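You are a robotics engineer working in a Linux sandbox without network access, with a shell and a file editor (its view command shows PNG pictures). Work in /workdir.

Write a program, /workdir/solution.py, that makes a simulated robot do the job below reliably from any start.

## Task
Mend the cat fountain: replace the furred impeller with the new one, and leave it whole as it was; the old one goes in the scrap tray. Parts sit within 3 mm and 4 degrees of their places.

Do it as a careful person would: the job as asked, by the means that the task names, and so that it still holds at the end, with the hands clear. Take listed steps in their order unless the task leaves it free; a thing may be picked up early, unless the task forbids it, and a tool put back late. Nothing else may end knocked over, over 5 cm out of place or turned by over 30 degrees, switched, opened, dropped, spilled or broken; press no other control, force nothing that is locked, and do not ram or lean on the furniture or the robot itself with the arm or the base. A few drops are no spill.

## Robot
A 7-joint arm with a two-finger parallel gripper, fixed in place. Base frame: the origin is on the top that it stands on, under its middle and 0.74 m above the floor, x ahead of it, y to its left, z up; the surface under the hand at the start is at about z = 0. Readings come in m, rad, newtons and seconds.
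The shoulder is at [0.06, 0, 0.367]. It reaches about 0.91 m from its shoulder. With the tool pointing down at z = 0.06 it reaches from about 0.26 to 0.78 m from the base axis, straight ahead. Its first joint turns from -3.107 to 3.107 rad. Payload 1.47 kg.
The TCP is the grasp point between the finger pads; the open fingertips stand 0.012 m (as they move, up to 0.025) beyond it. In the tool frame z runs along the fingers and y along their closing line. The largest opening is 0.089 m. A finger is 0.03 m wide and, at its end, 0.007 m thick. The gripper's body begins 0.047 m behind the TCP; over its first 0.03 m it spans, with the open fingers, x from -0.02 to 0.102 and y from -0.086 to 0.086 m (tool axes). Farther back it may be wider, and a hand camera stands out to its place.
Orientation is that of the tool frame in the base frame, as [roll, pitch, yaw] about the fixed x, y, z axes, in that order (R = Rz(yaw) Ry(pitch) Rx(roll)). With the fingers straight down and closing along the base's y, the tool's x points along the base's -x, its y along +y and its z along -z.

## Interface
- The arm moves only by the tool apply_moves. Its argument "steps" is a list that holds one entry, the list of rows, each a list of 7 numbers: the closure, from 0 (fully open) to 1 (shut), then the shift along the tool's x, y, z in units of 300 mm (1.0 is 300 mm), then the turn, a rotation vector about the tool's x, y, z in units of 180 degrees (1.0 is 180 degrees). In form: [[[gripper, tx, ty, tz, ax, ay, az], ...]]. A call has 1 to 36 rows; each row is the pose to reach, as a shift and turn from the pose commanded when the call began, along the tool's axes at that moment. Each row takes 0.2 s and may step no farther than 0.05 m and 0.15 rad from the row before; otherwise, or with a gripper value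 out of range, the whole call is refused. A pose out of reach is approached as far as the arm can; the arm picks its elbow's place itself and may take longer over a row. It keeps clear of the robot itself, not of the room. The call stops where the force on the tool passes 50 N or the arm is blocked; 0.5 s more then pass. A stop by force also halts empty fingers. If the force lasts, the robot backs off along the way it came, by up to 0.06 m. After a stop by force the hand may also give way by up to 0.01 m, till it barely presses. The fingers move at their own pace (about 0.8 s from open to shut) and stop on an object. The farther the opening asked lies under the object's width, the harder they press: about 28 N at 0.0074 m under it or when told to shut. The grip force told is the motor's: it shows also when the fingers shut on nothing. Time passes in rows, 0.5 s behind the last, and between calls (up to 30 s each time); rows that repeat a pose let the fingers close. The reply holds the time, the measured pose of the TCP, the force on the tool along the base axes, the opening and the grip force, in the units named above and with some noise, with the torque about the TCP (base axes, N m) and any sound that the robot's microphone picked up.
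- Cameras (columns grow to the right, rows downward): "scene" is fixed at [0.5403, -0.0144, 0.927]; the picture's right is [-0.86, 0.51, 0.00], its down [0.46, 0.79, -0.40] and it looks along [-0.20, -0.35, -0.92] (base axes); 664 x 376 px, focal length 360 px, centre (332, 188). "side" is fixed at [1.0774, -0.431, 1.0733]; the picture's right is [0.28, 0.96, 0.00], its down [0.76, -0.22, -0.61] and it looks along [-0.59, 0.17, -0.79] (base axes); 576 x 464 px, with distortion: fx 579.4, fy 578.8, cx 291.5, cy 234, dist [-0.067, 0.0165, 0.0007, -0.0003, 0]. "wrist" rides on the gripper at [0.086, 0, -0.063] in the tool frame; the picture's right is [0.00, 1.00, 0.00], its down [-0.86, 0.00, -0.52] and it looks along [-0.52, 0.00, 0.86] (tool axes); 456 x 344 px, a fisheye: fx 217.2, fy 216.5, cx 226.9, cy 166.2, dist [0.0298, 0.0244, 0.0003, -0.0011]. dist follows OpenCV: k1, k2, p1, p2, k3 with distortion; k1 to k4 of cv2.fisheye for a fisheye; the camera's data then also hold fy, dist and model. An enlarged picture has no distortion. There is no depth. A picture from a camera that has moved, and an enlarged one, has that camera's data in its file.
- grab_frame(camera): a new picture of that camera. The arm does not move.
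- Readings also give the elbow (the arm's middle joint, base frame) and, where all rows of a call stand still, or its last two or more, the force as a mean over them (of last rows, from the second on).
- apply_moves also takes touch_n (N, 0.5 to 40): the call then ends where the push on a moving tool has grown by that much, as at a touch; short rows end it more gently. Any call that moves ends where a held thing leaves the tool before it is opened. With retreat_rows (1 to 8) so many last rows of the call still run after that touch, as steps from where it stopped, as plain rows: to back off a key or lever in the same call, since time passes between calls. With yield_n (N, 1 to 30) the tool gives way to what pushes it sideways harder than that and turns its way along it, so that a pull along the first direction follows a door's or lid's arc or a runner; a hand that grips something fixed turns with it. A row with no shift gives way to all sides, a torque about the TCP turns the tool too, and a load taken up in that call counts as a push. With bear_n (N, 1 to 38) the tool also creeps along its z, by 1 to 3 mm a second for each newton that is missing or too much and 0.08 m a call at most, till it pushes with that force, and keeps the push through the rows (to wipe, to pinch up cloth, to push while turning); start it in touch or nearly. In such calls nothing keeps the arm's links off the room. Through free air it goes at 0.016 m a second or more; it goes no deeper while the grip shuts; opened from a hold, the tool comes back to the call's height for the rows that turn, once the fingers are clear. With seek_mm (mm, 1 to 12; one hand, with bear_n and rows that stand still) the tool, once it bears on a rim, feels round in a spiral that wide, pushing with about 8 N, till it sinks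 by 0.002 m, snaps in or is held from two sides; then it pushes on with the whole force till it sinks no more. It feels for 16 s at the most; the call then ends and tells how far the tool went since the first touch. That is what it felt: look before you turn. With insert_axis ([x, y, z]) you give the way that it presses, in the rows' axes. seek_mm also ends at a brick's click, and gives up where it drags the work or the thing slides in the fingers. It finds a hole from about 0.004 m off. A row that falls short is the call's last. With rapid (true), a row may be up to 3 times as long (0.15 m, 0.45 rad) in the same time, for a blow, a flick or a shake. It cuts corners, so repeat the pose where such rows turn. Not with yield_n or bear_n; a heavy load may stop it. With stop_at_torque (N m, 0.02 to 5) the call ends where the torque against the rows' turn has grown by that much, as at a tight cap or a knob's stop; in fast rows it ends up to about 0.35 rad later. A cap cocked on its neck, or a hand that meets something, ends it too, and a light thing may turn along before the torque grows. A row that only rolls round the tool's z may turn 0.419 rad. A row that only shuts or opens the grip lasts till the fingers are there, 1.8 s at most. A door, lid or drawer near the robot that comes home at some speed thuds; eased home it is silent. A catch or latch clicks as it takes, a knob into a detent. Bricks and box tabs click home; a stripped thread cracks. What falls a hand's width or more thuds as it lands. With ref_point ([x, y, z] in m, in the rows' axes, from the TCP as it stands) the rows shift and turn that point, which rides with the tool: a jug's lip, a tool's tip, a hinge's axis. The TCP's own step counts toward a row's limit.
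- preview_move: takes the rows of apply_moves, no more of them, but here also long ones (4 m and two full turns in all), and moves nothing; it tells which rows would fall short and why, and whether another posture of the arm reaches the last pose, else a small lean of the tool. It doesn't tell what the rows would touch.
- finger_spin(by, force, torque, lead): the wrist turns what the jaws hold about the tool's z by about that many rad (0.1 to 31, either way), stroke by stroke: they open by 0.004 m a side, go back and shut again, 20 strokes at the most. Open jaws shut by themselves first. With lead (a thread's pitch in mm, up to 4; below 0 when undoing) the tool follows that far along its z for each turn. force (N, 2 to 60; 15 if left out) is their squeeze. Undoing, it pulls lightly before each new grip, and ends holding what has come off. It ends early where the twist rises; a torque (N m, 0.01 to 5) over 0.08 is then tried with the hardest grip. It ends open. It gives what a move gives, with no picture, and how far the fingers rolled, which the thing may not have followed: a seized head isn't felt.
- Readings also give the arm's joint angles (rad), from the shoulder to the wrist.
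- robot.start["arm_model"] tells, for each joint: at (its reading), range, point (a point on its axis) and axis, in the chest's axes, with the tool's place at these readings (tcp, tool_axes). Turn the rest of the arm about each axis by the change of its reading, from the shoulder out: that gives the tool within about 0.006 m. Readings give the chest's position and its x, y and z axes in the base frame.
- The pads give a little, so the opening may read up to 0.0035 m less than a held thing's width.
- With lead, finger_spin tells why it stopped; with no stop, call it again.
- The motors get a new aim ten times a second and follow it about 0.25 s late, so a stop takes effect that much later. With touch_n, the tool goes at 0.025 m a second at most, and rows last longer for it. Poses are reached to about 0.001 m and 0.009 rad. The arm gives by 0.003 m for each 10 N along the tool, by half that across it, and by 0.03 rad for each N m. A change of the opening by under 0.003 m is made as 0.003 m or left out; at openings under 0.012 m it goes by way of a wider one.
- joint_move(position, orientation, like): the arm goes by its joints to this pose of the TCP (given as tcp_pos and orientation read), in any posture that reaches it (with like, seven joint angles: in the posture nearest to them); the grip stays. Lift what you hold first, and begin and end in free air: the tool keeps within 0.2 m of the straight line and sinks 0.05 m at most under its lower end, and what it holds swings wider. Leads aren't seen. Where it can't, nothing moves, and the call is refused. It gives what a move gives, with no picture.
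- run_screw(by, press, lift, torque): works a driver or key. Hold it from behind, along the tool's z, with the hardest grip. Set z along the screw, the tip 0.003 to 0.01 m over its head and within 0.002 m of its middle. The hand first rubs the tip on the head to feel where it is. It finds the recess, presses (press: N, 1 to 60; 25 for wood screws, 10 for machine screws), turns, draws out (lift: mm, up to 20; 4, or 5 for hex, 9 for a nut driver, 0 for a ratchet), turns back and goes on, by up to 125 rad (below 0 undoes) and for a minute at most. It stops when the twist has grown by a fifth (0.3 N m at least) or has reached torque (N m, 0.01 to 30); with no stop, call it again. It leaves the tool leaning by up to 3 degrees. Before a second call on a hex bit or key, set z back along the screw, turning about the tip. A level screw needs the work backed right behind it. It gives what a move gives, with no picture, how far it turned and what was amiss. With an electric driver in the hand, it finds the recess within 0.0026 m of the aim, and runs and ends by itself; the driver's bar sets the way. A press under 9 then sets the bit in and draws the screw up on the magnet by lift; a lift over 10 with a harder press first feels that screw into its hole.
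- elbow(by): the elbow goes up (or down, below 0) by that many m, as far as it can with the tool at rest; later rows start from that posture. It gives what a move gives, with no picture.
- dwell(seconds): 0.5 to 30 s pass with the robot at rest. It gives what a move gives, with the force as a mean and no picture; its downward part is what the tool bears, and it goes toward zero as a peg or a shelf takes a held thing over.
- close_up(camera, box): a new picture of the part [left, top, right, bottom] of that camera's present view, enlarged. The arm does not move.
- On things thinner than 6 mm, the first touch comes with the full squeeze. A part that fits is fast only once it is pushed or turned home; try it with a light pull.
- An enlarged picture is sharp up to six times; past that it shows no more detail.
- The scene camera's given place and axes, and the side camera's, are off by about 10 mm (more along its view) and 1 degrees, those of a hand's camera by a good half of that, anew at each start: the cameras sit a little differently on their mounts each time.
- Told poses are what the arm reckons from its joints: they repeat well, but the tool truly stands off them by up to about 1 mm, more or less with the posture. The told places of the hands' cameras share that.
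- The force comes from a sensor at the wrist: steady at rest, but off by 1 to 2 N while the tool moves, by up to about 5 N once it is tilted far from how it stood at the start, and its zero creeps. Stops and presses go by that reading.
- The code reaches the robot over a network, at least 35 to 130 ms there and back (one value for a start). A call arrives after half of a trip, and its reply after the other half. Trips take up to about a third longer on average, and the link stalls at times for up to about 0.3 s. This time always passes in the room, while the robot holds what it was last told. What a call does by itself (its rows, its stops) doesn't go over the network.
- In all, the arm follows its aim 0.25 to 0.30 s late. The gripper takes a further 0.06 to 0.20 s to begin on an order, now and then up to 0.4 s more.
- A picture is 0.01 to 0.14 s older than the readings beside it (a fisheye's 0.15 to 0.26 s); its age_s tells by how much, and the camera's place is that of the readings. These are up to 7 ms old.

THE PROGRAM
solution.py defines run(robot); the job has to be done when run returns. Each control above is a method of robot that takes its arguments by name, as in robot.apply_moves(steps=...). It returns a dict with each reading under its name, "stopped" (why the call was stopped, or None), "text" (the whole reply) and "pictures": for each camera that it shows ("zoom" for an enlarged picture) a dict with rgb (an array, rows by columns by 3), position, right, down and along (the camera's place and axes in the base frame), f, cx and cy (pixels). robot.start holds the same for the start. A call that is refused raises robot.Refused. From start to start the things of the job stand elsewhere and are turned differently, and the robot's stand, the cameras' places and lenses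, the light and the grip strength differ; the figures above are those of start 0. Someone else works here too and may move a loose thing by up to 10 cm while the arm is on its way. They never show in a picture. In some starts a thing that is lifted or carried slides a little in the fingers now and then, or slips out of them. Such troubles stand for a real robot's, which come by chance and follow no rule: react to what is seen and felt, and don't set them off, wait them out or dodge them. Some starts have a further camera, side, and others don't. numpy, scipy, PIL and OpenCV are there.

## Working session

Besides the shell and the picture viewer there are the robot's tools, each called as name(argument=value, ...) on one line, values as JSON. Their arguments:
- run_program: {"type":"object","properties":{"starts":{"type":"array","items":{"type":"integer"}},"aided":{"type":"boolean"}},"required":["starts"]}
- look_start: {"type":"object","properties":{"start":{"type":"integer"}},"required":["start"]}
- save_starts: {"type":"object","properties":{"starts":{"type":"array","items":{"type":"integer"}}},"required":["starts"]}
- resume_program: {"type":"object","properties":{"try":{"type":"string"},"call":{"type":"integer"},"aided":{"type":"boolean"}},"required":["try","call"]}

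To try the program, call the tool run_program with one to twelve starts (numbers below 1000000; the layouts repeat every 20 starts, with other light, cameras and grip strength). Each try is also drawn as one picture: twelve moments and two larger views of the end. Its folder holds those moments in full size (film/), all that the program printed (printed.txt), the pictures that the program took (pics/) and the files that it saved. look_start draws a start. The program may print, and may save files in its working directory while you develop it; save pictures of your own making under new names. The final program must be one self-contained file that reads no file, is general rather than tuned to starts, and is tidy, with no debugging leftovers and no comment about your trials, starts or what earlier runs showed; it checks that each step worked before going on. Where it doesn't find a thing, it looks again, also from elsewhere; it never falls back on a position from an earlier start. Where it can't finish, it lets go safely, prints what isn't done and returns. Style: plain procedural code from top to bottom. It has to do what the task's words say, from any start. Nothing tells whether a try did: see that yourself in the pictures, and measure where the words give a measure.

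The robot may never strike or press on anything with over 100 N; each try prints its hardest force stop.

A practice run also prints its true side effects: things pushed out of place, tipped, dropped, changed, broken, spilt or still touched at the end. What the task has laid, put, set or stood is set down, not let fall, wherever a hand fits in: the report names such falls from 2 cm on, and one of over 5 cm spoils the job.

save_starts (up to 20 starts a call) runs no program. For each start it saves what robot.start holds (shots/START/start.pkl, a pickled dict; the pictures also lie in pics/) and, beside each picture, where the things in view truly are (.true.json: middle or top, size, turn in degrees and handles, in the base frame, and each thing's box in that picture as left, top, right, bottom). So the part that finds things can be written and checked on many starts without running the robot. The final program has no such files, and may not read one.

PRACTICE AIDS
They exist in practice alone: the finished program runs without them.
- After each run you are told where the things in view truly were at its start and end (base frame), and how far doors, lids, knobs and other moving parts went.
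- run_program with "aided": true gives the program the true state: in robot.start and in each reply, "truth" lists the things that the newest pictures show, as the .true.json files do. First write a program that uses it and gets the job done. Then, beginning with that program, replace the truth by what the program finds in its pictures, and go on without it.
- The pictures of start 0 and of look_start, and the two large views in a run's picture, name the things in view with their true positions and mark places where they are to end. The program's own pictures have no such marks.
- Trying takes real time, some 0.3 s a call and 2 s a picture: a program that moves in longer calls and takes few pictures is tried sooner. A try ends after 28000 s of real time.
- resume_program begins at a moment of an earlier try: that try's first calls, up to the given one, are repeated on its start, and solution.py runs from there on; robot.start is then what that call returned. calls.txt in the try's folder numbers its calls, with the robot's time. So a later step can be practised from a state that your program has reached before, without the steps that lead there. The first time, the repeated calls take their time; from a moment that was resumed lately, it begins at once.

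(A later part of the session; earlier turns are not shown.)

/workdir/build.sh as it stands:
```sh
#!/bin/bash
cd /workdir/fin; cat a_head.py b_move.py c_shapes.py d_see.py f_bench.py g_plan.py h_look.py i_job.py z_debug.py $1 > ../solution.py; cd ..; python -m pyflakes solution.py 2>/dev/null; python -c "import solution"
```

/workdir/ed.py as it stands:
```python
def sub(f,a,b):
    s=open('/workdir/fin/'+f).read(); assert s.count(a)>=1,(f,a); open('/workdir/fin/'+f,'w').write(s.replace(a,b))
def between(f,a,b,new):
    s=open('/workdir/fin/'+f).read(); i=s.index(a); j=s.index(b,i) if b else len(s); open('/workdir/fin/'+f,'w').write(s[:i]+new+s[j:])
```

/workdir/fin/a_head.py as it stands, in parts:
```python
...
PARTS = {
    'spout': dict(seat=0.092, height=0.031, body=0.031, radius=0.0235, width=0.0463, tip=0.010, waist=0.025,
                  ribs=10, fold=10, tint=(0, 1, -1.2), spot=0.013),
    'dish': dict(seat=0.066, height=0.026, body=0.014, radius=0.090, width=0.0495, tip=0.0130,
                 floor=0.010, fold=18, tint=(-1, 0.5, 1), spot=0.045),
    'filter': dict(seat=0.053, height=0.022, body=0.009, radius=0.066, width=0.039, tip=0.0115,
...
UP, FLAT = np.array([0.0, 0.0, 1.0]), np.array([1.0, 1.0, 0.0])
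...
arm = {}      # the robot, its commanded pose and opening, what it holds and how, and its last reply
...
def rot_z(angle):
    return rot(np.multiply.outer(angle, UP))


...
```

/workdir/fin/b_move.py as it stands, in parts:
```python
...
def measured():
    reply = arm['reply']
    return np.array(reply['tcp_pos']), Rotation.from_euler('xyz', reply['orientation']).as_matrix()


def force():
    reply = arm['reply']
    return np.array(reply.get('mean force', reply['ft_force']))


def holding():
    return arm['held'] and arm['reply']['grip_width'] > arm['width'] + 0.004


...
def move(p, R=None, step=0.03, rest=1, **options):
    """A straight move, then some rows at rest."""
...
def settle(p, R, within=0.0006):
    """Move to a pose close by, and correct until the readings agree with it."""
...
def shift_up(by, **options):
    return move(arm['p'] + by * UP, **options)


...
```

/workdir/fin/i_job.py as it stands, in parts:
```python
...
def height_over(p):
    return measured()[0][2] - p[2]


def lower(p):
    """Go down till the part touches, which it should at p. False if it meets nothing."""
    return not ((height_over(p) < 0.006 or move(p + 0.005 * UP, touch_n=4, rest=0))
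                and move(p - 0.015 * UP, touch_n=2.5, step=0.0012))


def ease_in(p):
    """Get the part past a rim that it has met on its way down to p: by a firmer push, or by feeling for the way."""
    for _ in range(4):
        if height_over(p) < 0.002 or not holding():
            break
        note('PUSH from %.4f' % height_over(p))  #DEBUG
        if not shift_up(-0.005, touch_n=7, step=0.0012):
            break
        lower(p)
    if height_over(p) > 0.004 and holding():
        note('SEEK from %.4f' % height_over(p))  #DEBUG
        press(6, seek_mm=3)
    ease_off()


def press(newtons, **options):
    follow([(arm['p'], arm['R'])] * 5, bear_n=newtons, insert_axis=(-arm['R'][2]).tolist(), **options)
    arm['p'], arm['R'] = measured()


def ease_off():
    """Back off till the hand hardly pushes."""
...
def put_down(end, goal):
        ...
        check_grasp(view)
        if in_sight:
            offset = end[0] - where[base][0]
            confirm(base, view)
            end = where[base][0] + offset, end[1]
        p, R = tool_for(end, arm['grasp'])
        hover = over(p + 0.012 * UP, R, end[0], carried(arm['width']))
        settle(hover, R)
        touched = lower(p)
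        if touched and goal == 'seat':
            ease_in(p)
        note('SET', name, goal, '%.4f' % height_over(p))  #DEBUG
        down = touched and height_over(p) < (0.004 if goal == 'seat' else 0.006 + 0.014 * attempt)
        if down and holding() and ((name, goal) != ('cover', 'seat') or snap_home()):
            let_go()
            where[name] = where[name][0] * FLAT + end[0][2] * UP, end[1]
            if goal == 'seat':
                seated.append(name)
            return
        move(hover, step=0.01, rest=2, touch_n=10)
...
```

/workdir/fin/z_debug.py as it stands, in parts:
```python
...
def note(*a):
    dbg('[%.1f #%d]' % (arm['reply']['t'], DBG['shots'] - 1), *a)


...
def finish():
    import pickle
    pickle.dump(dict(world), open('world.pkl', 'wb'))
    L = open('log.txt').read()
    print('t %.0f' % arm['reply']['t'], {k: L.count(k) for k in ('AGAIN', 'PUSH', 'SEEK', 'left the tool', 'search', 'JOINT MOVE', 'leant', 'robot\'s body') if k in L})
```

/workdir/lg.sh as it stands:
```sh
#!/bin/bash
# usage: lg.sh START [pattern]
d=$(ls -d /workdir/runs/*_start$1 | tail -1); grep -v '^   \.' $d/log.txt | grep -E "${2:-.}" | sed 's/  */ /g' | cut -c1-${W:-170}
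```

run_program(starts=[300,301,302,303,304,305,306,307,308,309,310,311], aided=false)

```text
start 300: the program ran to its end; ended at 455 s after 315 calls; force stops 0; side effects: none; picture: runs/031_start300/film.png
truly, at the start (base frame, m): fountain basin middle [0.496, -0.318, 0.036], turned 74.0 degrees; new impeller middle [0.636, -0.213, 0.014], turned 44.0 degrees; drinking dish middle [0.496, -0.318, 0.079], turned 74.0 degrees; flower spout middle [0.496, -0.318, 0.108], turned 74.0 degrees; scrap tray inside top [0.226, -0.113, 0.004], turned -45.0 degrees; cat fountain leaflet middle [0.297, -0.47, 0.133], turned 132.0 degrees; jade cutting middle [0.41, -0.043, 0.094], turned -27.0 degrees; scrap tray middle [0.226, -0.113, 0.011], turned 135.0 degrees; cedar ring middle [0.057, -0.226, 0.008], turned -136.0 degrees
truly, at the end (base frame, m): fountain basin middle [0.497, -0.319, 0.036], turned 74.0 degrees; new impeller middle [0.498, -0.319, 0.028], turned 74.0 degrees; drinking dish middle [0.498, -0.319, 0.079], turned 74.0 degrees; flower spout middle [0.498, -0.319, 0.108], turned 72.0 degrees; furred impeller middle [0.244, -0.13, 0.018], turned 76.0 degrees; scrap tray inside top [0.226, -0.113, 0.004], turned -45.0 degrees; cat fountain leaflet middle [0.297, -0.47, 0.133], turned 132.0 degrees

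start 301: the program ran to its end; ended at 508 s after 338 calls; force stops 0; side effects: none; picture: runs/031_start301/film.png
truly, at the start (base frame, m): fountain basin middle [0.462, -0.353, 0.036], turned 130.0 degrees; new impeller middle [0.581, -0.535, 0.014], turned 120.0 degrees; drinking dish middle [0.462, -0.353, 0.079], turned 130.0 degrees; flower spout middle [0.462, -0.353, 0.108], turned 130.0 degrees; scrap tray inside top [0.191, -0.219, 0.004], turned -45.0 degrees; jade cutting middle [0.375, -0.149, 0.094], turned -27.0 degrees; cat fountain leaflet middle [0.187, -0.553, 0.133], turned 133.0 degrees; scrap tray middle [0.191, -0.219, 0.011], turned 135.0 degrees
truly, at the end (base frame, m): fountain basin middle [0.463, -0.353, 0.036], turned 130.0 degrees; new impeller middle [0.463, -0.352, 0.028], turned 178.0 degrees; drinking dish middle [0.463, -0.354, 0.079], turned 130.0 degrees; flower spout middle [0.462, -0.353, 0.108], turned 132.0 degrees; furred impeller middle [0.191, -0.217, 0.018], turned 45.0 degrees; scrap tray inside top [0.191, -0.219, 0.004], turned -45.0 degrees; jade cutting middle [0.375, -0.149, 0.094], turned -27.0 degrees

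start 302: the program ran to its end; ended at 463 s after 331 calls; force stops 0; side effects: none; picture: runs/031_start302/film.png
truly, at the start (base frame, m): fountain basin middle [0.173, -0.491, 0.036], turned 59.0 degrees; new impeller middle [0.204, -0.655, 0.014], turned -109.0 degrees; drinking dish middle [0.173, -0.491, 0.079], turned 59.0 degrees; flower spout middle [0.173, -0.491, 0.108], turned 59.0 degrees; scrap tray inside top [0.08, -0.19, 0.004], turned -90.0 degrees; jade cutting middle [0.26, -0.27, 0.094], turned -73.0 degrees; scrap tray middle [0.08, -0.19, 0.011], turned 90.0 degrees
truly, at the end (base frame, m): fountain basin middle [0.172, -0.491, 0.036], turned 59.0 degrees; new impeller middle [0.172, -0.492, 0.028], turned -60.0 degrees; drinking dish middle [0.171, -0.491, 0.079], turned 59.0 degrees; flower spout middle [0.172, -0.492, 0.108], turned 60.0 degrees; furred impeller middle [0.08, -0.186, 0.018], turned 30.0 degrees; scrap tray inside top [0.08, -0.19, 0.004], turned -90.0 degrees; jade cutting middle [0.26, -0.27, 0.094], turned -73.0 degrees; cat fountain leaflet middle [-0.121, -0.576, 0.133], turned 96.0 degrees

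start 303: the program ran to its end; ended at 475 s after 319 calls; force stops 0; side effects: none; picture: runs/031_start303/film.png
truly, at the start (base frame, m): fountain basin middle [0.485, -0.378, 0.036], turned -172.0 degrees; new impeller middle [0.58, -0.578, 0.014], turned -168.0 degrees; drinking dish middle [0.485, -0.378, 0.079], turned -172.0 degrees; flower spout middle [0.485, -0.378, 0.108], turned -172.0 degrees; scrap tray inside top [0.191, -0.148, 0.004], turned -45.0 degrees; jade cutting middle [0.375, -0.078, 0.094], turned -27.0 degrees; scrap tray middle [0.191, -0.148, 0.011], turned 135.0 degrees
truly, at the end (base frame, m): fountain basin middle [0.484, -0.38, 0.036], turned -173.0 degrees; new impeller middle [0.484, -0.38, 0.028], turned -113.0 degrees; drinking dish middle [0.485, -0.38, 0.079], turned -173.0 degrees; flower spout middle [0.484, -0.38, 0.108], turned -172.0 degrees; furred impeller middle [0.207, -0.163, 0.018], turned -165.0 degrees; scrap tray inside top [0.191, -0.148, 0.004], turned -45.0 degrees; cat fountain leaflet middle [0.206, -0.455, 0.133], turned 137.0 degrees

start 304: the program ran to its end; ended at 541 s after 318 calls; force stops 0; side effects: none; picture: runs/031_start304/film.png
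truly, at the start (base frame, m): fountain basin middle [0.428, 0.099, 0.036], turned 13.0 degrees; new impeller middle [0.307, -0.094, 0.014], turned -26.0 degrees; drinking dish middle [0.428, 0.099, 0.079], turned 13.0 degrees; flower spout middle [0.428, 0.099, 0.108], turned 13.0 degrees; scrap tray inside top [0.76, 0.12, 0.004], turned 180.0 degrees; cat fountain leaflet middle [0.448, 0.36, 0.133], turned -9.0 degrees
truly, at the end (base frame, m): fountain basin middle [0.428, 0.099, 0.036], turned 13.0 degrees; new impeller middle [0.428, 0.099, 0.028], turned 12.0 degrees; drinking dish middle [0.428, 0.099, 0.079], turned 13.0 degrees; flower spout middle [0.428, 0.1, 0.108], turned 13.0 degrees; furred impeller middle [0.76, 0.119, 0.018], turned 90.0 degrees; scrap tray inside top [0.76, 0.12, 0.004], turned 180.0 degrees; cat fountain leaflet middle [0.448, 0.36, 0.133], turned -9.0 degrees

start 305: the program ran to its end; ended at 468 s after 324 calls; force stops 0; side effects: none; picture: runs/031_start305/film.png
truly, at the start (base frame, m): fountain basin middle [0.175, -0.526, 0.036], turned 40.0 degrees; new impeller middle [0.258, -0.734, 0.014], turned 120.0 degrees; drinking dish middle [0.175, -0.526, 0.079], turned 40.0 degrees; flower spout middle [0.175, -0.526, 0.108], turned 40.0 degrees; scrap tray inside top [0.08, -0.19, 0.004], turned -90.0 degrees; cat fountain leaflet middle [-0.185, -0.498, 0.133], turned 101.0 degrees
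truly, at the end (base frame, m): fountain basin middle [0.176, -0.528, 0.036], turned 41.0 degrees; new impeller middle [0.176, -0.528, 0.028], turned 164.0 degrees; drinking dish middle [0.175, -0.528, 0.079], turned 41.0 degrees; flower spout middle [0.176, -0.528, 0.108], turned 41.0 degrees; furred impeller middle [0.08, -0.189, 0.018], turned 31.0 degrees; scrap tray inside top [0.08, -0.19, 0.004], turned -90.0 degrees; jade cutting middle [0.26, -0.27, 0.094], turned -73.0 degrees

start 306: the program ran to its end; ended at 489 s after 332 calls; force stops 0; side effects: none; picture: runs/031_start306/film.png
truly, at the start (base frame, m): fountain basin middle [0.443, -0.317, 0.036], turned 147.0 degrees; new impeller middle [0.613, -0.142, 0.014], turned 110.0 degrees; drinking dish middle [0.443, -0.317, 0.079], turned 147.0 degrees; flower spout middle [0.443, -0.317, 0.108], turned 147.0 degrees; scrap tray inside top [0.191, -0.078, 0.004], turned -45.0 degrees; jade cutting middle [0.375, -0.007, 0.094], turned -27.0 degrees; scrap tray middle [0.191, -0.078, 0.011], turned 135.0 degrees
truly, at the end (base frame, m): fountain basin middle [0.441, -0.318, 0.036], turned 147.0 degrees; new impeller middle [0.441, -0.319, 0.028], turned 26.0 degrees; drinking dish middle [0.441, -0.317, 0.079], turned 147.0 degrees; flower spout middle [0.442, -0.318, 0.108], turned 147.0 degrees; furred impeller middle [0.198, -0.084, 0.018], turned 134.0 degrees; scrap tray inside top [0.191, -0.078, 0.004], turned -45.0 degrees; cat fountain leaflet middle [0.267, -0.481, 0.133], turned 133.0 degrees

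start 307: the program ran to its end; ended at 515 s after 345 calls; force stops 0; side effects: none; picture: runs/031_start307/film.png
truly, at the start (base frame, m): fountain basin middle [0.363, 0.381, 0.036], turned -146.0 degrees; new impeller middle [0.414, 0.701, 0.014], turned -163.0 degrees; drinking dish middle [0.363, 0.381, 0.079], turned -146.0 degrees; flower spout middle [0.363, 0.381, 0.108], turned -146.0 degrees; scrap tray inside top [0.184, 0.156, 0.004], turned 45.0 degrees; jade cutting middle [0.114, 0.339, 0.094], turned 62.0 degrees; scrap tray middle [0.184, 0.156, 0.011], turned -135.0 degrees; cat fountain leaflet middle [0.541, 0.111, 0.133], turned -133.0 degrees
truly, at the end (base frame, m): fountain basin middle [0.359, 0.376, 0.036], turned -146.0 degrees; new impeller middle [0.359, 0.376, 0.028], turned -86.0 degrees; drinking dish middle [0.36, 0.376, 0.079], turned -146.0 degrees; flower spout middle [0.36, 0.375, 0.108], turned -145.0 degrees; furred impeller middle [0.2, 0.171, 0.018], turned -136.0 degrees; scrap tray inside top [0.184, 0.156, 0.004], turned 45.0 degrees; jade cutting middle [0.114, 0.339, 0.094], turned 62.0 degrees

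start 308: the program ran to its end; ended at 491 s after 315 calls; force stops 0; side effects: none; picture: runs/031_start308/film.png
truly, at the start (base frame, m): fountain basin middle [0.121, -0.569, 0.036], turned 70.0 degrees; new impeller middle [0.333, -0.626, 0.014], turned -17.0 degrees; drinking dish middle [0.121, -0.569, 0.079], turned 70.0 degrees; flower spout middle [0.121, -0.569, 0.108], turned 70.0 degrees; scrap tray inside top [0.08, -0.19, 0.004], turned -90.0 degrees; jade cutting middle [0.26, -0.27, 0.094], turned -72.0 degrees; cat fountain leaflet middle [-0.141, -0.5, 0.133], turned 80.0 degrees; scrap tray middle [0.08, -0.19, 0.011], turned 90.0 degrees
truly, at the end (base frame, m): fountain basin middle [0.121, -0.57, 0.036], turned 70.0 degrees; new impeller middle [0.121, -0.57, 0.028], turned -109.0 degrees; drinking dish middle [0.121, -0.571, 0.079], turned 70.0 degrees; flower spout middle [0.121, -0.57, 0.108], turned 70.0 degrees; furred impeller middle [0.08, -0.2, 0.018], turned 90.0 degrees; scrap tray inside top [0.08, -0.19, 0.004], turned -90.0 degrees; cat fountain leaflet middle [-0.141, -0.5, 0.133], turned 80.0 degrees

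start 309: the program ran to its end; ended at 551 s after 351 calls; force stops 0; side effects: none; picture: runs/031_start309/film.png
truly, at the start (base frame, m): fountain basin middle [0.363, -0.611, 0.036], turned 154.0 degrees; new impeller middle [0.377, -0.339, 0.014], turned -35.0 degrees; drinking dish middle [0.363, -0.611, 0.079], turned 154.0 degrees; flower spout middle [0.363, -0.611, 0.108], turned 154.0 degrees; scrap tray inside top [0.085, -0.325, 0.004], turned -45.0 degrees; jade cutting middle [0.269, -0.255, 0.094], turned -27.0 degrees
truly, at the end (base frame, m): fountain basin middle [0.364, -0.61, 0.036], turned 154.0 degrees; new impeller middle [0.364, -0.61, 0.028], turned 155.0 degrees; drinking dish middle [0.364, -0.611, 0.079], turned 154.0 degrees; flower spout middle [0.364, -0.611, 0.108], turned 155.0 degrees; furred impeller middle [0.087, -0.324, 0.018], turned 107.0 degrees; scrap tray inside top [0.085, -0.325, 0.004], turned -45.0 degrees; jade cutting middle [0.269, -0.255, 0.094], turned -27.0 degrees; cat fountain leaflet middle [0.113, -0.711, 0.133], turned 140.0 degrees

start 310: the program ran to its end; ended at 606 s after 327 calls; force stops 0; side effects: none; picture: runs/031_start310/film.png
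truly, at the start (base frame, m): fountain basin middle [0.588, -0.251, 0.036], turned 114.0 degrees; new impeller middle [0.691, -0.357, 0.014], turned -129.0 degrees; drinking dish middle [0.588, -0.251, 0.079], turned 114.0 degrees; flower spout middle [0.588, -0.251, 0.108], turned 114.0 degrees; scrap tray inside top [0.297, -0.113, 0.004], turned -45.0 degrees; cat fountain leaflet middle [0.439, -0.454, 0.133], turned 132.0 degrees; cedar ring middle [0.127, -0.226, 0.008], turned -136.0 degrees; scrap tray middle [0.297, -0.113, 0.011], turned 135.0 degrees
truly, at the end (base frame, m): fountain basin middle [0.588, -0.251, 0.036], turned 114.0 degrees; new impeller middle [0.588, -0.252, 0.028], turned -6.0 degrees; drinking dish middle [0.588, -0.252, 0.079], turned 114.0 degrees; flower spout middle [0.588, -0.251, 0.108], turned 112.0 degrees; furred impeller middle [0.296, -0.114, 0.018], turned 105.0 degrees; scrap tray inside top [0.297, -0.113, 0.004], turned -45.0 degrees; cat fountain leaflet middle [0.439, -0.454, 0.133], turned 132.0 degrees; jade cutting middle [0.481, -0.043, 0.094], turned -27.0 degrees

start 311: the program ran to its end; ended at 453 s after 315 calls; force stops 0; side effects: none; picture: runs/031_start311/film.png
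truly, at the start (base frame, m): fountain basin middle [0.408, -0.346, 0.036], turned 120.0 degrees; new impeller middle [0.651, -0.251, 0.014], turned -162.0 degrees; drinking dish middle [0.408, -0.346, 0.079], turned 120.0 degrees; flower spout middle [0.408, -0.346, 0.108], turned 120.0 degrees; scrap tray inside top [0.191, -0.148, 0.004], turned -45.0 degrees; cat fountain leaflet middle [0.168, -0.481, 0.133], turned 131.0 degrees; cedar ring middle [0.021, -0.262, 0.008], turned -136.0 degrees; scrap tray middle [0.191, -0.148, 0.011], turned 135.0 degrees
truly, at the end (base frame, m): fountain basin middle [0.409, -0.345, 0.036], turned 120.0 degrees; new impeller middle [0.408, -0.345, 0.028], turned 119.0 degrees; drinking dish middle [0.409, -0.345, 0.079], turned 119.0 degrees; flower spout middle [0.409, -0.345, 0.108], turned 119.0 degrees; furred impeller middle [0.19, -0.146, 0.018], turned 135.0 degrees; scrap tray inside top [0.191, -0.148, 0.004], turned -45.0 degrees; cat fountain leaflet middle [0.168, -0.481, 0.133], turned 131.0 degrees; jade cutting middle [0.375, -0.078, 0.094], turned -27.0 degrees
```

```bash
cd /workdir; cp solution.py solution_v1.py.txt; rm -rf fin_bak6; cp -r fin fin_bak6; grep -n "seek" runs/030_start187/calls.txt | cut -c1-200; tail -22 runs/030_start187/calls.txt | cut -c1-160; grep -n "seek" runs/030_start151/calls.txt runs/030_start184/calls.txt runs/026_start126/calls.txt| cut -c1-200; grep -B3 SEEK runs/030_start151/log.txt runs/030_start184/log.txt | cut -c1-150
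```

```text
348 505.2 s close_up
349 506.0 s apply_moves
350 507.7 s apply_moves
351 508.9 s apply_moves
352 510.1 s apply_moves
353 510.1 s close_up
354 511.3 s apply_moves
355 513.3 s apply_moves
356 514.5 s apply_moves
357 514.5 s grab_frame
358 516.0 s apply_moves
359 517.2 s apply_moves
360 518.7 s apply_moves
361 520.5 s apply_moves
362 521.3 s apply_moves
363 522.9 s apply_moves
364 524.0 s apply_moves
365 525.0 s apply_moves
366 526.2 s apply_moves
367 526.2 s close_up
368 527.7 s apply_moves
369 529.6 s apply_moves
runs/030_start151/log.txt-   . 328.0 [0.4085, -0.3458, 0.0888] F [-0.1, -0.3, 0.4] w 0.0156 27.9 q [-0.6, 0.5, -0.1, 2.2, 0.1, 0.5, -0.0] stopped in r
runs/030_start151/log.txt-[328.0 #47] PUSH from 0.0042
runs/030_start151/log.txt-   . 329.5 [0.4086, -0.346, 0.0888] F [-0.2, -0.3, 0.5] w 0.0156 27.8 q [-0.6, 0.5, -0.1, 2.2, 0.2, 0.5, -0.0] stopped in ro
runs/030_start151/log.txt:[329.5 #47] SEEK from 0.0042
--
runs/030_start151/log.txt-   . 482.7 [0.4076, -0.3475, 0.1411] F [0.2, 0.2, -0.6] w 0.0464 27.8 q [-0.6, 0.4, -0.2, 2.2, 0.1, 0.6, -0.1] stopped in ro
runs/030_start151/log.txt-[482.7 #64] PUSH from 0.0147
runs/030_start151/log.txt-   . 484.3 [0.4071, -0.3482, 0.1393] F [-0.3, -0.1, 0.5] w 0.0464 28.0 q [-0.6, 0.4, -0.2, 2.2, 0.2, 0.6, -0.1] stopped in r
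runs/030_start151/log.txt:[484.3 #64] SEEK from 0.0129
--
runs/030_start184/log.txt-   . 562.4 [0.4278, 0.0958, 0.1389] F [-1.0, -0.4, 0.6] w 0.0465 28.2 q [0.7, 0.1, -0.4, 2.6, 0.1, 0.5, -0.4] stopped in row
runs/030_start184/log.txt-[562.4 #62] PUSH from 0.0129
runs/030_start184/log.txt-   . 563.8 [0.4282, 0.096, 0.1391] F [-0.6, -0.1, 0.9] w 0.0465 28.0 q [0.7, 0.1, -0.4, 2.6, 0.1, 0.5, -0.4] stopped in row 
runs/030_start184/log.txt:[563.8 #62] SEEK from 0.0131
```

```bash
cd /workdir; awk '$2>476 && $2<500' runs/030_start187/calls.txt; ./lg.sh 187 | tail -22; awk '$2>296 && $2<320' runs/026_start126/calls.txt; awk '$2>322 && $2<345' runs/030_start151/calls.txt; grep -E "^\[32[0-9]|  \. 32[0-9]" runs/030_start151/log.txt | cut -c1-130
```

```text
333 476.7 s apply_moves
334 478.1 s apply_moves
335 480.3 s apply_moves
336 480.3 s grab_frame
337 481.8 s apply_moves
338 483.3 s apply_moves
339 484.8 s apply_moves
340 498.4 s apply_moves
341 499.5 s apply_moves
[469.0 #65] confirm spout sup 0.96 moved [-0.2 -0. 0. ] ERR [-0.5 1.1 -0.5] yaw -0 tilt 0/0
[474.1 #66] confirm spout sup 0.90 moved [-0. 0.3 0. ] ERR [-0.5 1.3 -0.5] yaw 0 tilt 0/0
[476.7 #66] travel level 0.128 short 0.000
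[480.3 #67] in hand spout sup 0.78 slid [-0.4 -1.5 -0.6] [ 0.2 -1.3 0.3] ERR [-0.6 0.7 0.2] yaw -1 tilt 1/0
[480.3 #67] confirm dish sup 1.00 moved [-0. 0.1 -0. ] ERR [-0.6 1.3 -0.0] yaw -0 tilt 0/0
[480.3 #67] riser sup 0.92 [0.3 0.4 0. ] ERR [-0.3 1.7 -0.5] yaw 0 tilt 0/0
[483.3 #67] PUSH from 0.0149
[484.8 #67] SEEK from 0.0140
[500.7 #67] SET spout seat 0.0033
[503.9 #68] confirm spout sup 0.98 moved [ 1.3 0.5 -0. ] ERR [-0.4 0.9 -0.5] yaw -0 tilt 0/0
[503.9 #68] plan spout seat cost 0.00 lean 0.00 [0.368 0.373 0.092] tilt 0.0
[503.9 #68] travel level 0.155 short 0.000
[505.2 #69] confirm spout sup 0.94 moved [-0.1 0. -0. ] ERR [-0.5 0.9 -0.5] yaw -0 tilt 0/0
[510.1 #70] confirm spout sup 0.93 moved [-0.1 0.2 -0. ] ERR [-0.7 1.0 -0.5] yaw 0 tilt 0/0
[513.3 #70] travel level 0.154 short 0.000
[514.5 #71] in hand spout sup 0.80 slid [-0.4 -1.7 -0.4] [ 0.4 -0.8 0.8] ERR [-0.4 1.0 0.1] yaw -0 tilt 1/0
[514.5 #71] confirm dish sup 0.99 moved [-0.6 1.3 -0. ] ERR [-0.1 1.3 -0.0] yaw 0 tilt 0/0
[514.5 #71] riser sup 0.96 [0.3 0.3 0. ] ERR [0.2 2.6 -0.5] yaw 0 tilt 0/0
[518.7 #71] PUSH from 0.0146
[522.9 #71] SET spout seat 0.0006
[526.2 #72] confirm spout sup 0.94 moved [ 0.8 -0.7 -0. ] ERR [-0.5 1.1 -0.5] yaw -0 tilt 0/0
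[526.2 #72] DONE spout seat ERR [-0.4 1.0 -0.5] yaw -0 tilt 0/0
194 297.2 s apply_moves
195 299.6 s apply_moves
196 299.6 s close_up
197 301.0 s apply_moves
198 304.2 s apply_moves
199 305.7 s apply_moves
200 317.4 s apply_moves
201 318.6 s apply_moves
202 319.8 s apply_moves
212 322.6 s apply_moves
213 322.6 s grab_frame
214 323.9 s apply_moves
215 326.9 s apply_moves
216 328.0 s apply_moves
217 329.5 s apply_moves
   . 320.4 [0.529, -0.2669, 0.1599] F [0.3, -0.1, -0.8] w 0.0156 28.4 q [-0.5, 0.5, 0.0, 1.9, -0.0, 0.7, -0.4] 
   . 322.6 [0.4076, -0.3454, 0.1594] F [-0.31, -0.36, -0.34] w 0.0156 28.5 q [-0.6, 0.3, -0.2, 2.2, 0.1, 0.7, -0.0] 
[322.6 #47] in hand cover sup 0.80 slid [ 0.  -0.9  0.3] [ 0.2 -1.   0. ] ERR [1.5 0.0 -0.7] yaw 0 tilt 1/0
[322.6 #47] confirm pump sup 0.90 moved [ 1.3 -0.  -0. ] ERR [1.3 0.5 -0.0] yaw 0 tilt 0/0
   . 323.9 [0.4078, -0.3454, 0.1497] F [-0.04, -0.41, -0.42] w 0.0156 28.2 q [-0.6, 0.3, -0.2, 2.2, 0.1, 0.6, 0.0] 
   . 326.9 [0.4083, -0.3456, 0.0888] F [-0.2, -0.5, -0.1] w 0.0156 27.9 q [-0.6, 0.5, -0.1, 2.2, 0.1, 0.5, -0.0] 
   . 328.0 [0.4085, -0.3458, 0.0888] F [-0.1, -0.3, 0.4] w 0.0156 27.9 q [-0.6, 0.5, -0.1, 2.2, 0.1, 0.5, -0.0] stopped in row 3: 
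[328.0 #47] PUSH from 0.0042
   . 329.5 [0.4086, -0.346, 0.0888] F [-0.2, -0.3, 0.5] w 0.0156 27.8 q [-0.6, 0.5, -0.1, 2.2, 0.2, 0.5, -0.0] stopped in row 5: t
[329.5 #47] SEEK from 0.0042
```

```bash
cd /workdir; cat > fin/zz_torque.py <<'E'


def run(robot):
    r = robot.start
    name = 'spout' if r['grip_width'] > 0.04 else 'new impeller' if r['grip_width'] > 0.019 else 'cover'
    arm.update(robot=robot, reply=r, width=PARTS[name]['width'] - 0.012, held=name)
    arm['p'], arm['R'] = measured()
    p0, R = arm['p'], arm['R']
    print(name, p0, np.round(R[:, 2], 2))
    shift_up(-0.07, touch_n=3)
    rim = measured()[0][2]
    print('rim', rim)
    for dx, dy in [(0, 0), (1, 0), (2, 0), (3, 0), (0, 1), (0, 2), (0, 3), (-1, 0), (-2, 0), (-3, 0), (0, -1), (0, -2), (0, -3), (2, 2), (-2, 2), (-2, -2), (2, -2)]:
        p = np.array([p0[0] + dx / 1000, p0[1] + dy / 1000, rim + 0.004])
        move(np.array([*arm['p'][:2], p[2]]), step=0.01)
        settle(p, R)
        a = measured()[0]; F0 = force(); T0 = np.array(arm['reply']['wrist_torque'])
        press(5)
        b = measured()[0]; F = force() - F0; T = np.array(arm['reply']['wrist_torque']) - T0
        Fi = np.array(arm['reply']['ft_force']) - F0
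        print((dx, dy), 'at', ((a - p0)[:2] * 1000).round(1), 'to', ((b - p0)[:2] * 1000).round(1), 'z %.1f' % ((b[2] - rim) * 1000), 'F', F.round(1), 'T', T.round(3),
              'contact', (np.array([-T[1], T[0]]) / F[2] * 1000).round(1))
    print(arm['reply']['text'])
E
./build.sh zz_torque.py
```

```text
(no output)
```

resume_program(try="030_start187", call=337, aided=true)

```text
start 187: the program ran to its end; ended at 573 s after 74 calls; force stops 0; side effects: cf spout is still touched; cf spout does not stay where it was left; picture: runs/032_start187/film.png
truly, at the start (base frame, m): fountain basin middle [0.363, 0.381, 0.036], turned -146.0 degrees; new impeller middle [0.414, 0.701, 0.014], turned -163.0 degrees; drinking dish middle [0.363, 0.381, 0.079], turned -146.0 degrees; flower spout middle [0.363, 0.381, 0.108], turned -146.0 degrees; scrap tray inside top [0.184, 0.156, 0.004], turned 45.0 degrees; jade cutting middle [0.114, 0.339, 0.094], turned 62.0 degrees; scrap tray middle [0.184, 0.156, 0.011], turned -135.0 degrees
truly, at the end (base frame, m): fountain basin middle [0.363, 0.381, 0.036], turned -146.0 degrees; new impeller middle [0.362, 0.38, 0.028], turned -86.0 degrees; drinking dish middle [0.362, 0.381, 0.079], turned -146.0 degrees; flower spout middle [0.364, 0.381, 0.121], turned -145.0 degrees; pump cover middle [0.363, 0.381, 0.064], turned -145.0 degrees; furred impeller middle [0.2, 0.172, 0.018], turned -136.0 degrees; scrap tray inside top [0.184, 0.156, 0.004], turned 45.0 degrees; jade cutting middle [0.114, 0.339, 0.094], turned 62.0 degrees; scrap tray middle [0.184, 0.156, 0.011], turned -135.0 degrees; cat fountain leaflet middle [0.541, 0.111, 0.133], turned -133.0 degrees; cedar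 ring middle [0.297, -0.014, 0.008], turned -46.0 degrees
spout [0.3637 0.3821 0.1533] [ 0.02  0.01 -1.  ]
rim 0.1398
(0, 0) at [-0.1  0.1] to [-0.1 -0.3] z -0.6 F [-1.2 -1.8  2.7] T [-0.1   0.07  0.  ] contact [-25.5 -36.5]
(1, 0) at [0.7 0. ] to [ 0.6 -0.3] z 0.1 F [-2.1 -1.9  4. ] T [-0.08  0.14  0.  ] contact [-35. -20.]
(2, 0) at [2.1 0.4] to [2.4 0.8] z 1.8 F [-0.8 -0.4  3.6] T [-0.04  0.01  0.  ] contact [ -2.8 -11.1]
(3, 0) at [ 3.2 -0.4] to [3.6 0.3] z 1.9 F [-0.9 -1.2  4.5] T [-0.03  0.09  0.01] contact [-20.2  -6.7]
(0, 1) at [0.6 1.2] to [0.6 1.1] z 1.0 F [-1.2 -1.4  4.1] T [-0.12  0.05  0.  ] contact [-12.1 -29.1]
(0, 2) at [-0.4  2.3] to [0.3 2.7] z 1.9 F [-0.5 -0.5  3.5] T [-0.01  0.09 -0.01] contact [-25.8  -2.9]
(0, 3) at [0.2 2.9] to [0.9 3.5] z 1.7 F [-0.4 -0.9  3.6] T [-0.03  0.04  0.  ] contact [-11.1  -8.3]
(-1, 0) at [-1.1 -0.1] to [-1.1 -0.5] z -6.5 F [ 0.3 -0.1  0.4] T [-0.01  0.   -0.01] contact [ -0. -27.]
(-2, 0) at [-2.2  0.2] to [-1.3 -0.5] z -3.7 F [ 1.1 -0.6  0.8] T [-0.07 -0.04  0.  ] contact [ 51.9 -90.9]
(-3, 0) at [-3.2 -0.1] to [-1.9 -0.3] z -0.7 F [ 1.1 -0.7  2.5] T [-0.14 -0.1   0.  ] contact [ 40.3 -56.5]
(0, -1) at [-0.3 -0.5] to [-0.1 -1.2] z -6.3 F [0.1 0.3 0.1] T [-0.01  0.02  0.  ] contact [-181.8  -90.9]
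(0, -2) at [-0.4 -2.1] to [-0.3 -1.6] z -5.6 F [-0.2  0.4  0.4] T [0.02 0.   0.  ] contact [-0.  48.8]
(0, -3) at [ 0.2 -3.2] to [-0.5 -1.7] z -2.5 F [-0.8  1.2  1. ] T [0.13 0.03 0.  ] contact [-30.3 131.3]
(2, 2) at [2.7 2.2] to [2.7 2.8] z 1.9 F [-0.8 -0.9  4.3] T [-0.06  0.05  0.01] contact [-11.7 -14.1]
(-2, 2) at [-2.4  1.7] to [-1.5  2.8] z 1.7 F [-1.  -0.8  4.1] T [-0.07  0.02 -0.02] contact [ -4.9 -17.2]
(-2, -2) at [-2.1 -2. ] to [-1.2 -1.6] z -3.2 F [1.2 1.1 0.8] T [ 0.03 -0.01  0.  ] contact [13. 39.]
(2, -2) at [ 1.6 -2.2] to [ 0.4 -0.9] z -0.7 F [-1.5  0.2  2.7] T [-0.02  0.11  0.01] contact [-40.1  -7.3]
t: 573.1
tcp_pos: [0.3641, 0.3812, 0.1391]
orientation: [3.14, -0.014, 0.913]
ft_force: [-2.1, -0.4, 3.8]
mean force: [-1.2, -0.4, 2.63]
wrist_torque: [0.08, 0.15, -0.02]
grip_width: 0.0463
finger_force: 27.7
joint angles: [0.534, 0.379, 0.363, 2.183, -0.236, 0.6, 0.154]
elbow: [0.1829, 0.0943, 0.621]
joints allow a turn about the tool's z of: [3.665, -3.665]
chest position: [-0.0001, 0.0002, 0.3669]
chest axes: [[1.0, 0.0, 0.0], [0.0, 1.0, 0.0], [0.0, 0.0, 1.0]]
```

resume_program(try="026_start126", call=197, aided=true)

```text
start 126: the program ran to its end; ended at 392 s after 73 calls; force stops 0; side effects: cf impeller is still touched; picture: runs/033_start126/film.png
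truly, at the start (base frame, m): fountain basin middle [0.443, -0.317, 0.036], turned 147.0 degrees; new impeller middle [0.613, -0.142, 0.014], turned 110.0 degrees; drinking dish middle [0.443, -0.317, 0.079], turned 147.0 degrees; flower spout middle [0.443, -0.317, 0.108], turned 147.0 degrees; scrap tray inside top [0.191, -0.078, 0.004], turned -45.0 degrees; cat fountain leaflet middle [0.267, -0.481, 0.133], turned 133.0 degrees; jade cutting middle [0.375, -0.007, 0.094], turned -27.0 degrees; scrap tray middle [0.191, -0.078, 0.011], turned 135.0 degrees; cedar ring middle [0.021, -0.191, 0.008], turned -136.0 degrees
truly, at the end (base frame, m): fountain basin middle [0.441, -0.316, 0.036], turned 147.0 degrees; new impeller middle [0.446, -0.319, 0.042], turned 87.0 degrees; filter carrier middle [0.504, -0.138, 0.037], turned 173.0 degrees; carbon filter middle [0.504, -0.137, 0.011], turned 173.0 degrees; drinking dish middle [0.644, -0.276, 0.013], turned 158.0 degrees; flower spout middle [0.544, -0.477, 0.016], turned 153.0 degrees; pump cover middle [0.564, -0.397, 0.045], turned 144.0 degrees; furred impeller middle [0.197, -0.085, 0.018], turned 135.0 degrees; scrap tray inside top [0.191, -0.078, 0.004], turned -45.0 degrees; cat fountain leaflet middle [0.267, -0.481, 0.133], turned 133.0 degrees; jade cutting middle [0.375, -0.007, 0.094], turned -27.0 degrees; scrap tray middle [0.191, -0.078, 0.011], turned 135.0 degrees
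new impeller [ 0.4435 -0.3168  0.1238] [-0.  0. -1.]
rim 0.0667
(0, 0) at [-0.2  0.1] to [ 0.2 -0.1] z -5.7 F [ 0.1 -0.   0.1] T [0.02 0.01 0.01] contact [-166.7  333.3]
(1, 0) at [0.9 0.2] to [ 0.9 -0.2] z 0.3 F [-1.4  1.2  3.4] T [0.04 0.07 0.  ] contact [-20.3  11.6]
(2, 0) at [1.8 0.1] to [ 3.1 -0.7] z 1.8 F [-0.5  1.   3.7] T [ 0.01 -0.02  0.  ] contact [5.5 2.7]
(3, 0) at [ 3.2 -0.5] to [ 3.8 -0.8] z 1.9 F [-1.   0.4  3.8] T [ 0.    0.02 -0.02] contact [-5.2  0. ]
(0, 1) at [-0.2  1. ] to [-0.1  0.8] z -4.5 F [ 0.  -0.1  0.1] T [ 0.   -0.01  0.02] contact [142.9   0. ]
(0, 2) at [0.3 2. ] to [0.2 0.8] z -0.2 F [-1.  -0.5  2.7] T [0.02 0.05 0.01] contact [-18.4   7.4]
(0, 3) at [0. 3.] to [0.1 1.4] z 0.2 F [-0.6 -0.7  2.7] T [-0.07  0.03  0.01] contact [-11.2 -26.1]
(-1, 0) at [-1.2  0.1] to [-0.6  0.7] z -6.0 F [ 0.2 -0.1  0.1] T [-0.01 -0.02  0.  ] contact [133.3 -66.7]
(-2, 0) at [-2.1 -0.2] to [-1.1  0.2] z -3.1 F [0.9 0.3 0.6] T [ 0.01 -0.07  0.01] contact [109.4  15.6]
(-3, 0) at [-3.5  0.1] to [-1.4  0.1] z -2.7 F [0.7 0.5 1.3] T [ 0.   -0.12  0.01] contact [93.  0.]
(0, -1) at [-0.2 -0.6] to [-0.1 -0.8] z 1.6 F [-1.4  1.   3.7] T [0.07 0.08 0.01] contact [-21.7  19. ]
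(0, -2) at [-0.7 -2.3] to [-0.6 -2. ] z 1.5 F [-1.6  1.3  4.2] T [ 0.06  0.09 -0.01] contact [-21.5  14.4]
(0, -3) at [ 0.2 -2.9] to [ 0.8 -3.6] z 1.7 F [-0.7  0.8  3.6] T [0.02 0.01 0.  ] contact [-2.8  5.6]
(2, 2) at [1.5 2.5] to [2.5 1.4] z 1.5 F [-0.8  0.4  3.8] T [0.05 0.05 0.01] contact [-13.2  13.2]
(-2, 2) at [-1.6  2.9] to [-1.9  1.2] z -2.6 F [-0.4 -1.2  1. ] T [-0.07 -0.01  0.  ] contact [ 10.4 -72.9]
(-2, -2) at [-1.8 -1.8] to [-0.9 -2.3] z 1.5 F [-1.3  0.6  3.6] T [-0.03  0.05 -0.01] contact [-13.8  -8.3]
(2, -2) at [ 2.3 -2. ] to [ 3.1 -2.7] z 1.6 F [-0.7  0.4  3.4] T [-0.01 -0.04  0.  ] contact [11.6 -2.9]
t: 392.2
tcp_pos: [0.4466, -0.3195, 0.0683]
orientation: [-3.14, 0.002, -0.431]
ft_force: [-0.1, 0.3, 3.5]
mean force: [-0.96, 0.97, 3.53]
wrist_torque: [-0.11, -0.08, -0.01]
grip_width: 0.0215
finger_force: 25.5
joint angles: [-0.482, 0.581, -0.199, 2.098, 0.237, 0.485, -0.428]
elbow: [0.2359, -0.1039, 0.584]
joints allow a turn about the tool's z of: [4.014, -3.491]
chest position: [-0.0, -0.0, 0.3669]
chest axes: [[1.0, 0.0, 0.0], [0.0, 1.0, 0.0], [0.0, 0.0, 1.0]]
```

```bash
cd /workdir; python - <<'E'
from ed import *
between('i_job.py','def ease_in(p):','def press(newtons','''def sink(p):
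    """Bear down lightly for as long as the part gives way. True if it gets down to the height of p."""
    before = np.inf
    while 0.002 < height_over(p) < before - 0.001 and holding():
        before = height_over(p)
        press(6)
        note('PUSH from %.4f to %.4f' % (before, height_over(p)), ((measured()[0] - p)[:2] * 1000).round(1), force())  #DEBUG
    return height_over(p) < 0.004


def ease_in(p, R, idle):
    """Get the part past a rim that it has met on its way down to p. idle is the force in free air."""
    clear = p + (height_over(p) + 0.003) * UP
    if not sink(p) and holding():
        push = force() - idle
        for turn in (0.0, 1.25, -1.25, 2.5, -2.5):    # try beside it, first where the rim pushes it
            shift_up(-height_over(clear), step=0.01)
            settle(clear + rot_z(np.arctan2(push[1], push[0]) + turn) @ [0.0015, 0.0, 0.0], R)
            note('PECK %.2f' % turn, ((measured()[0] - p)[:2] * 1000).round(1))  #DEBUG
            if sink(p) or not holding():
                break
        else:
            note('SEEK from %.4f' % height_over(p))  #DEBUG
            press(6, seek_mm=3)
    ease_off()


''')
sub('i_job.py',"""        touched = lower(p)
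        if touched and goal == 'seat':
            ease_in(p)
""","""        idle = force()
        touched = lower(p)
        if touched and goal == 'seat':
            ease_in(p, R, idle)
""")
sub('z_debug.py',"'PUSH', 'SEEK'","'PUSH', 'PECK', 'SEEK'")
E
./build.sh
```

```text
(no output)
```

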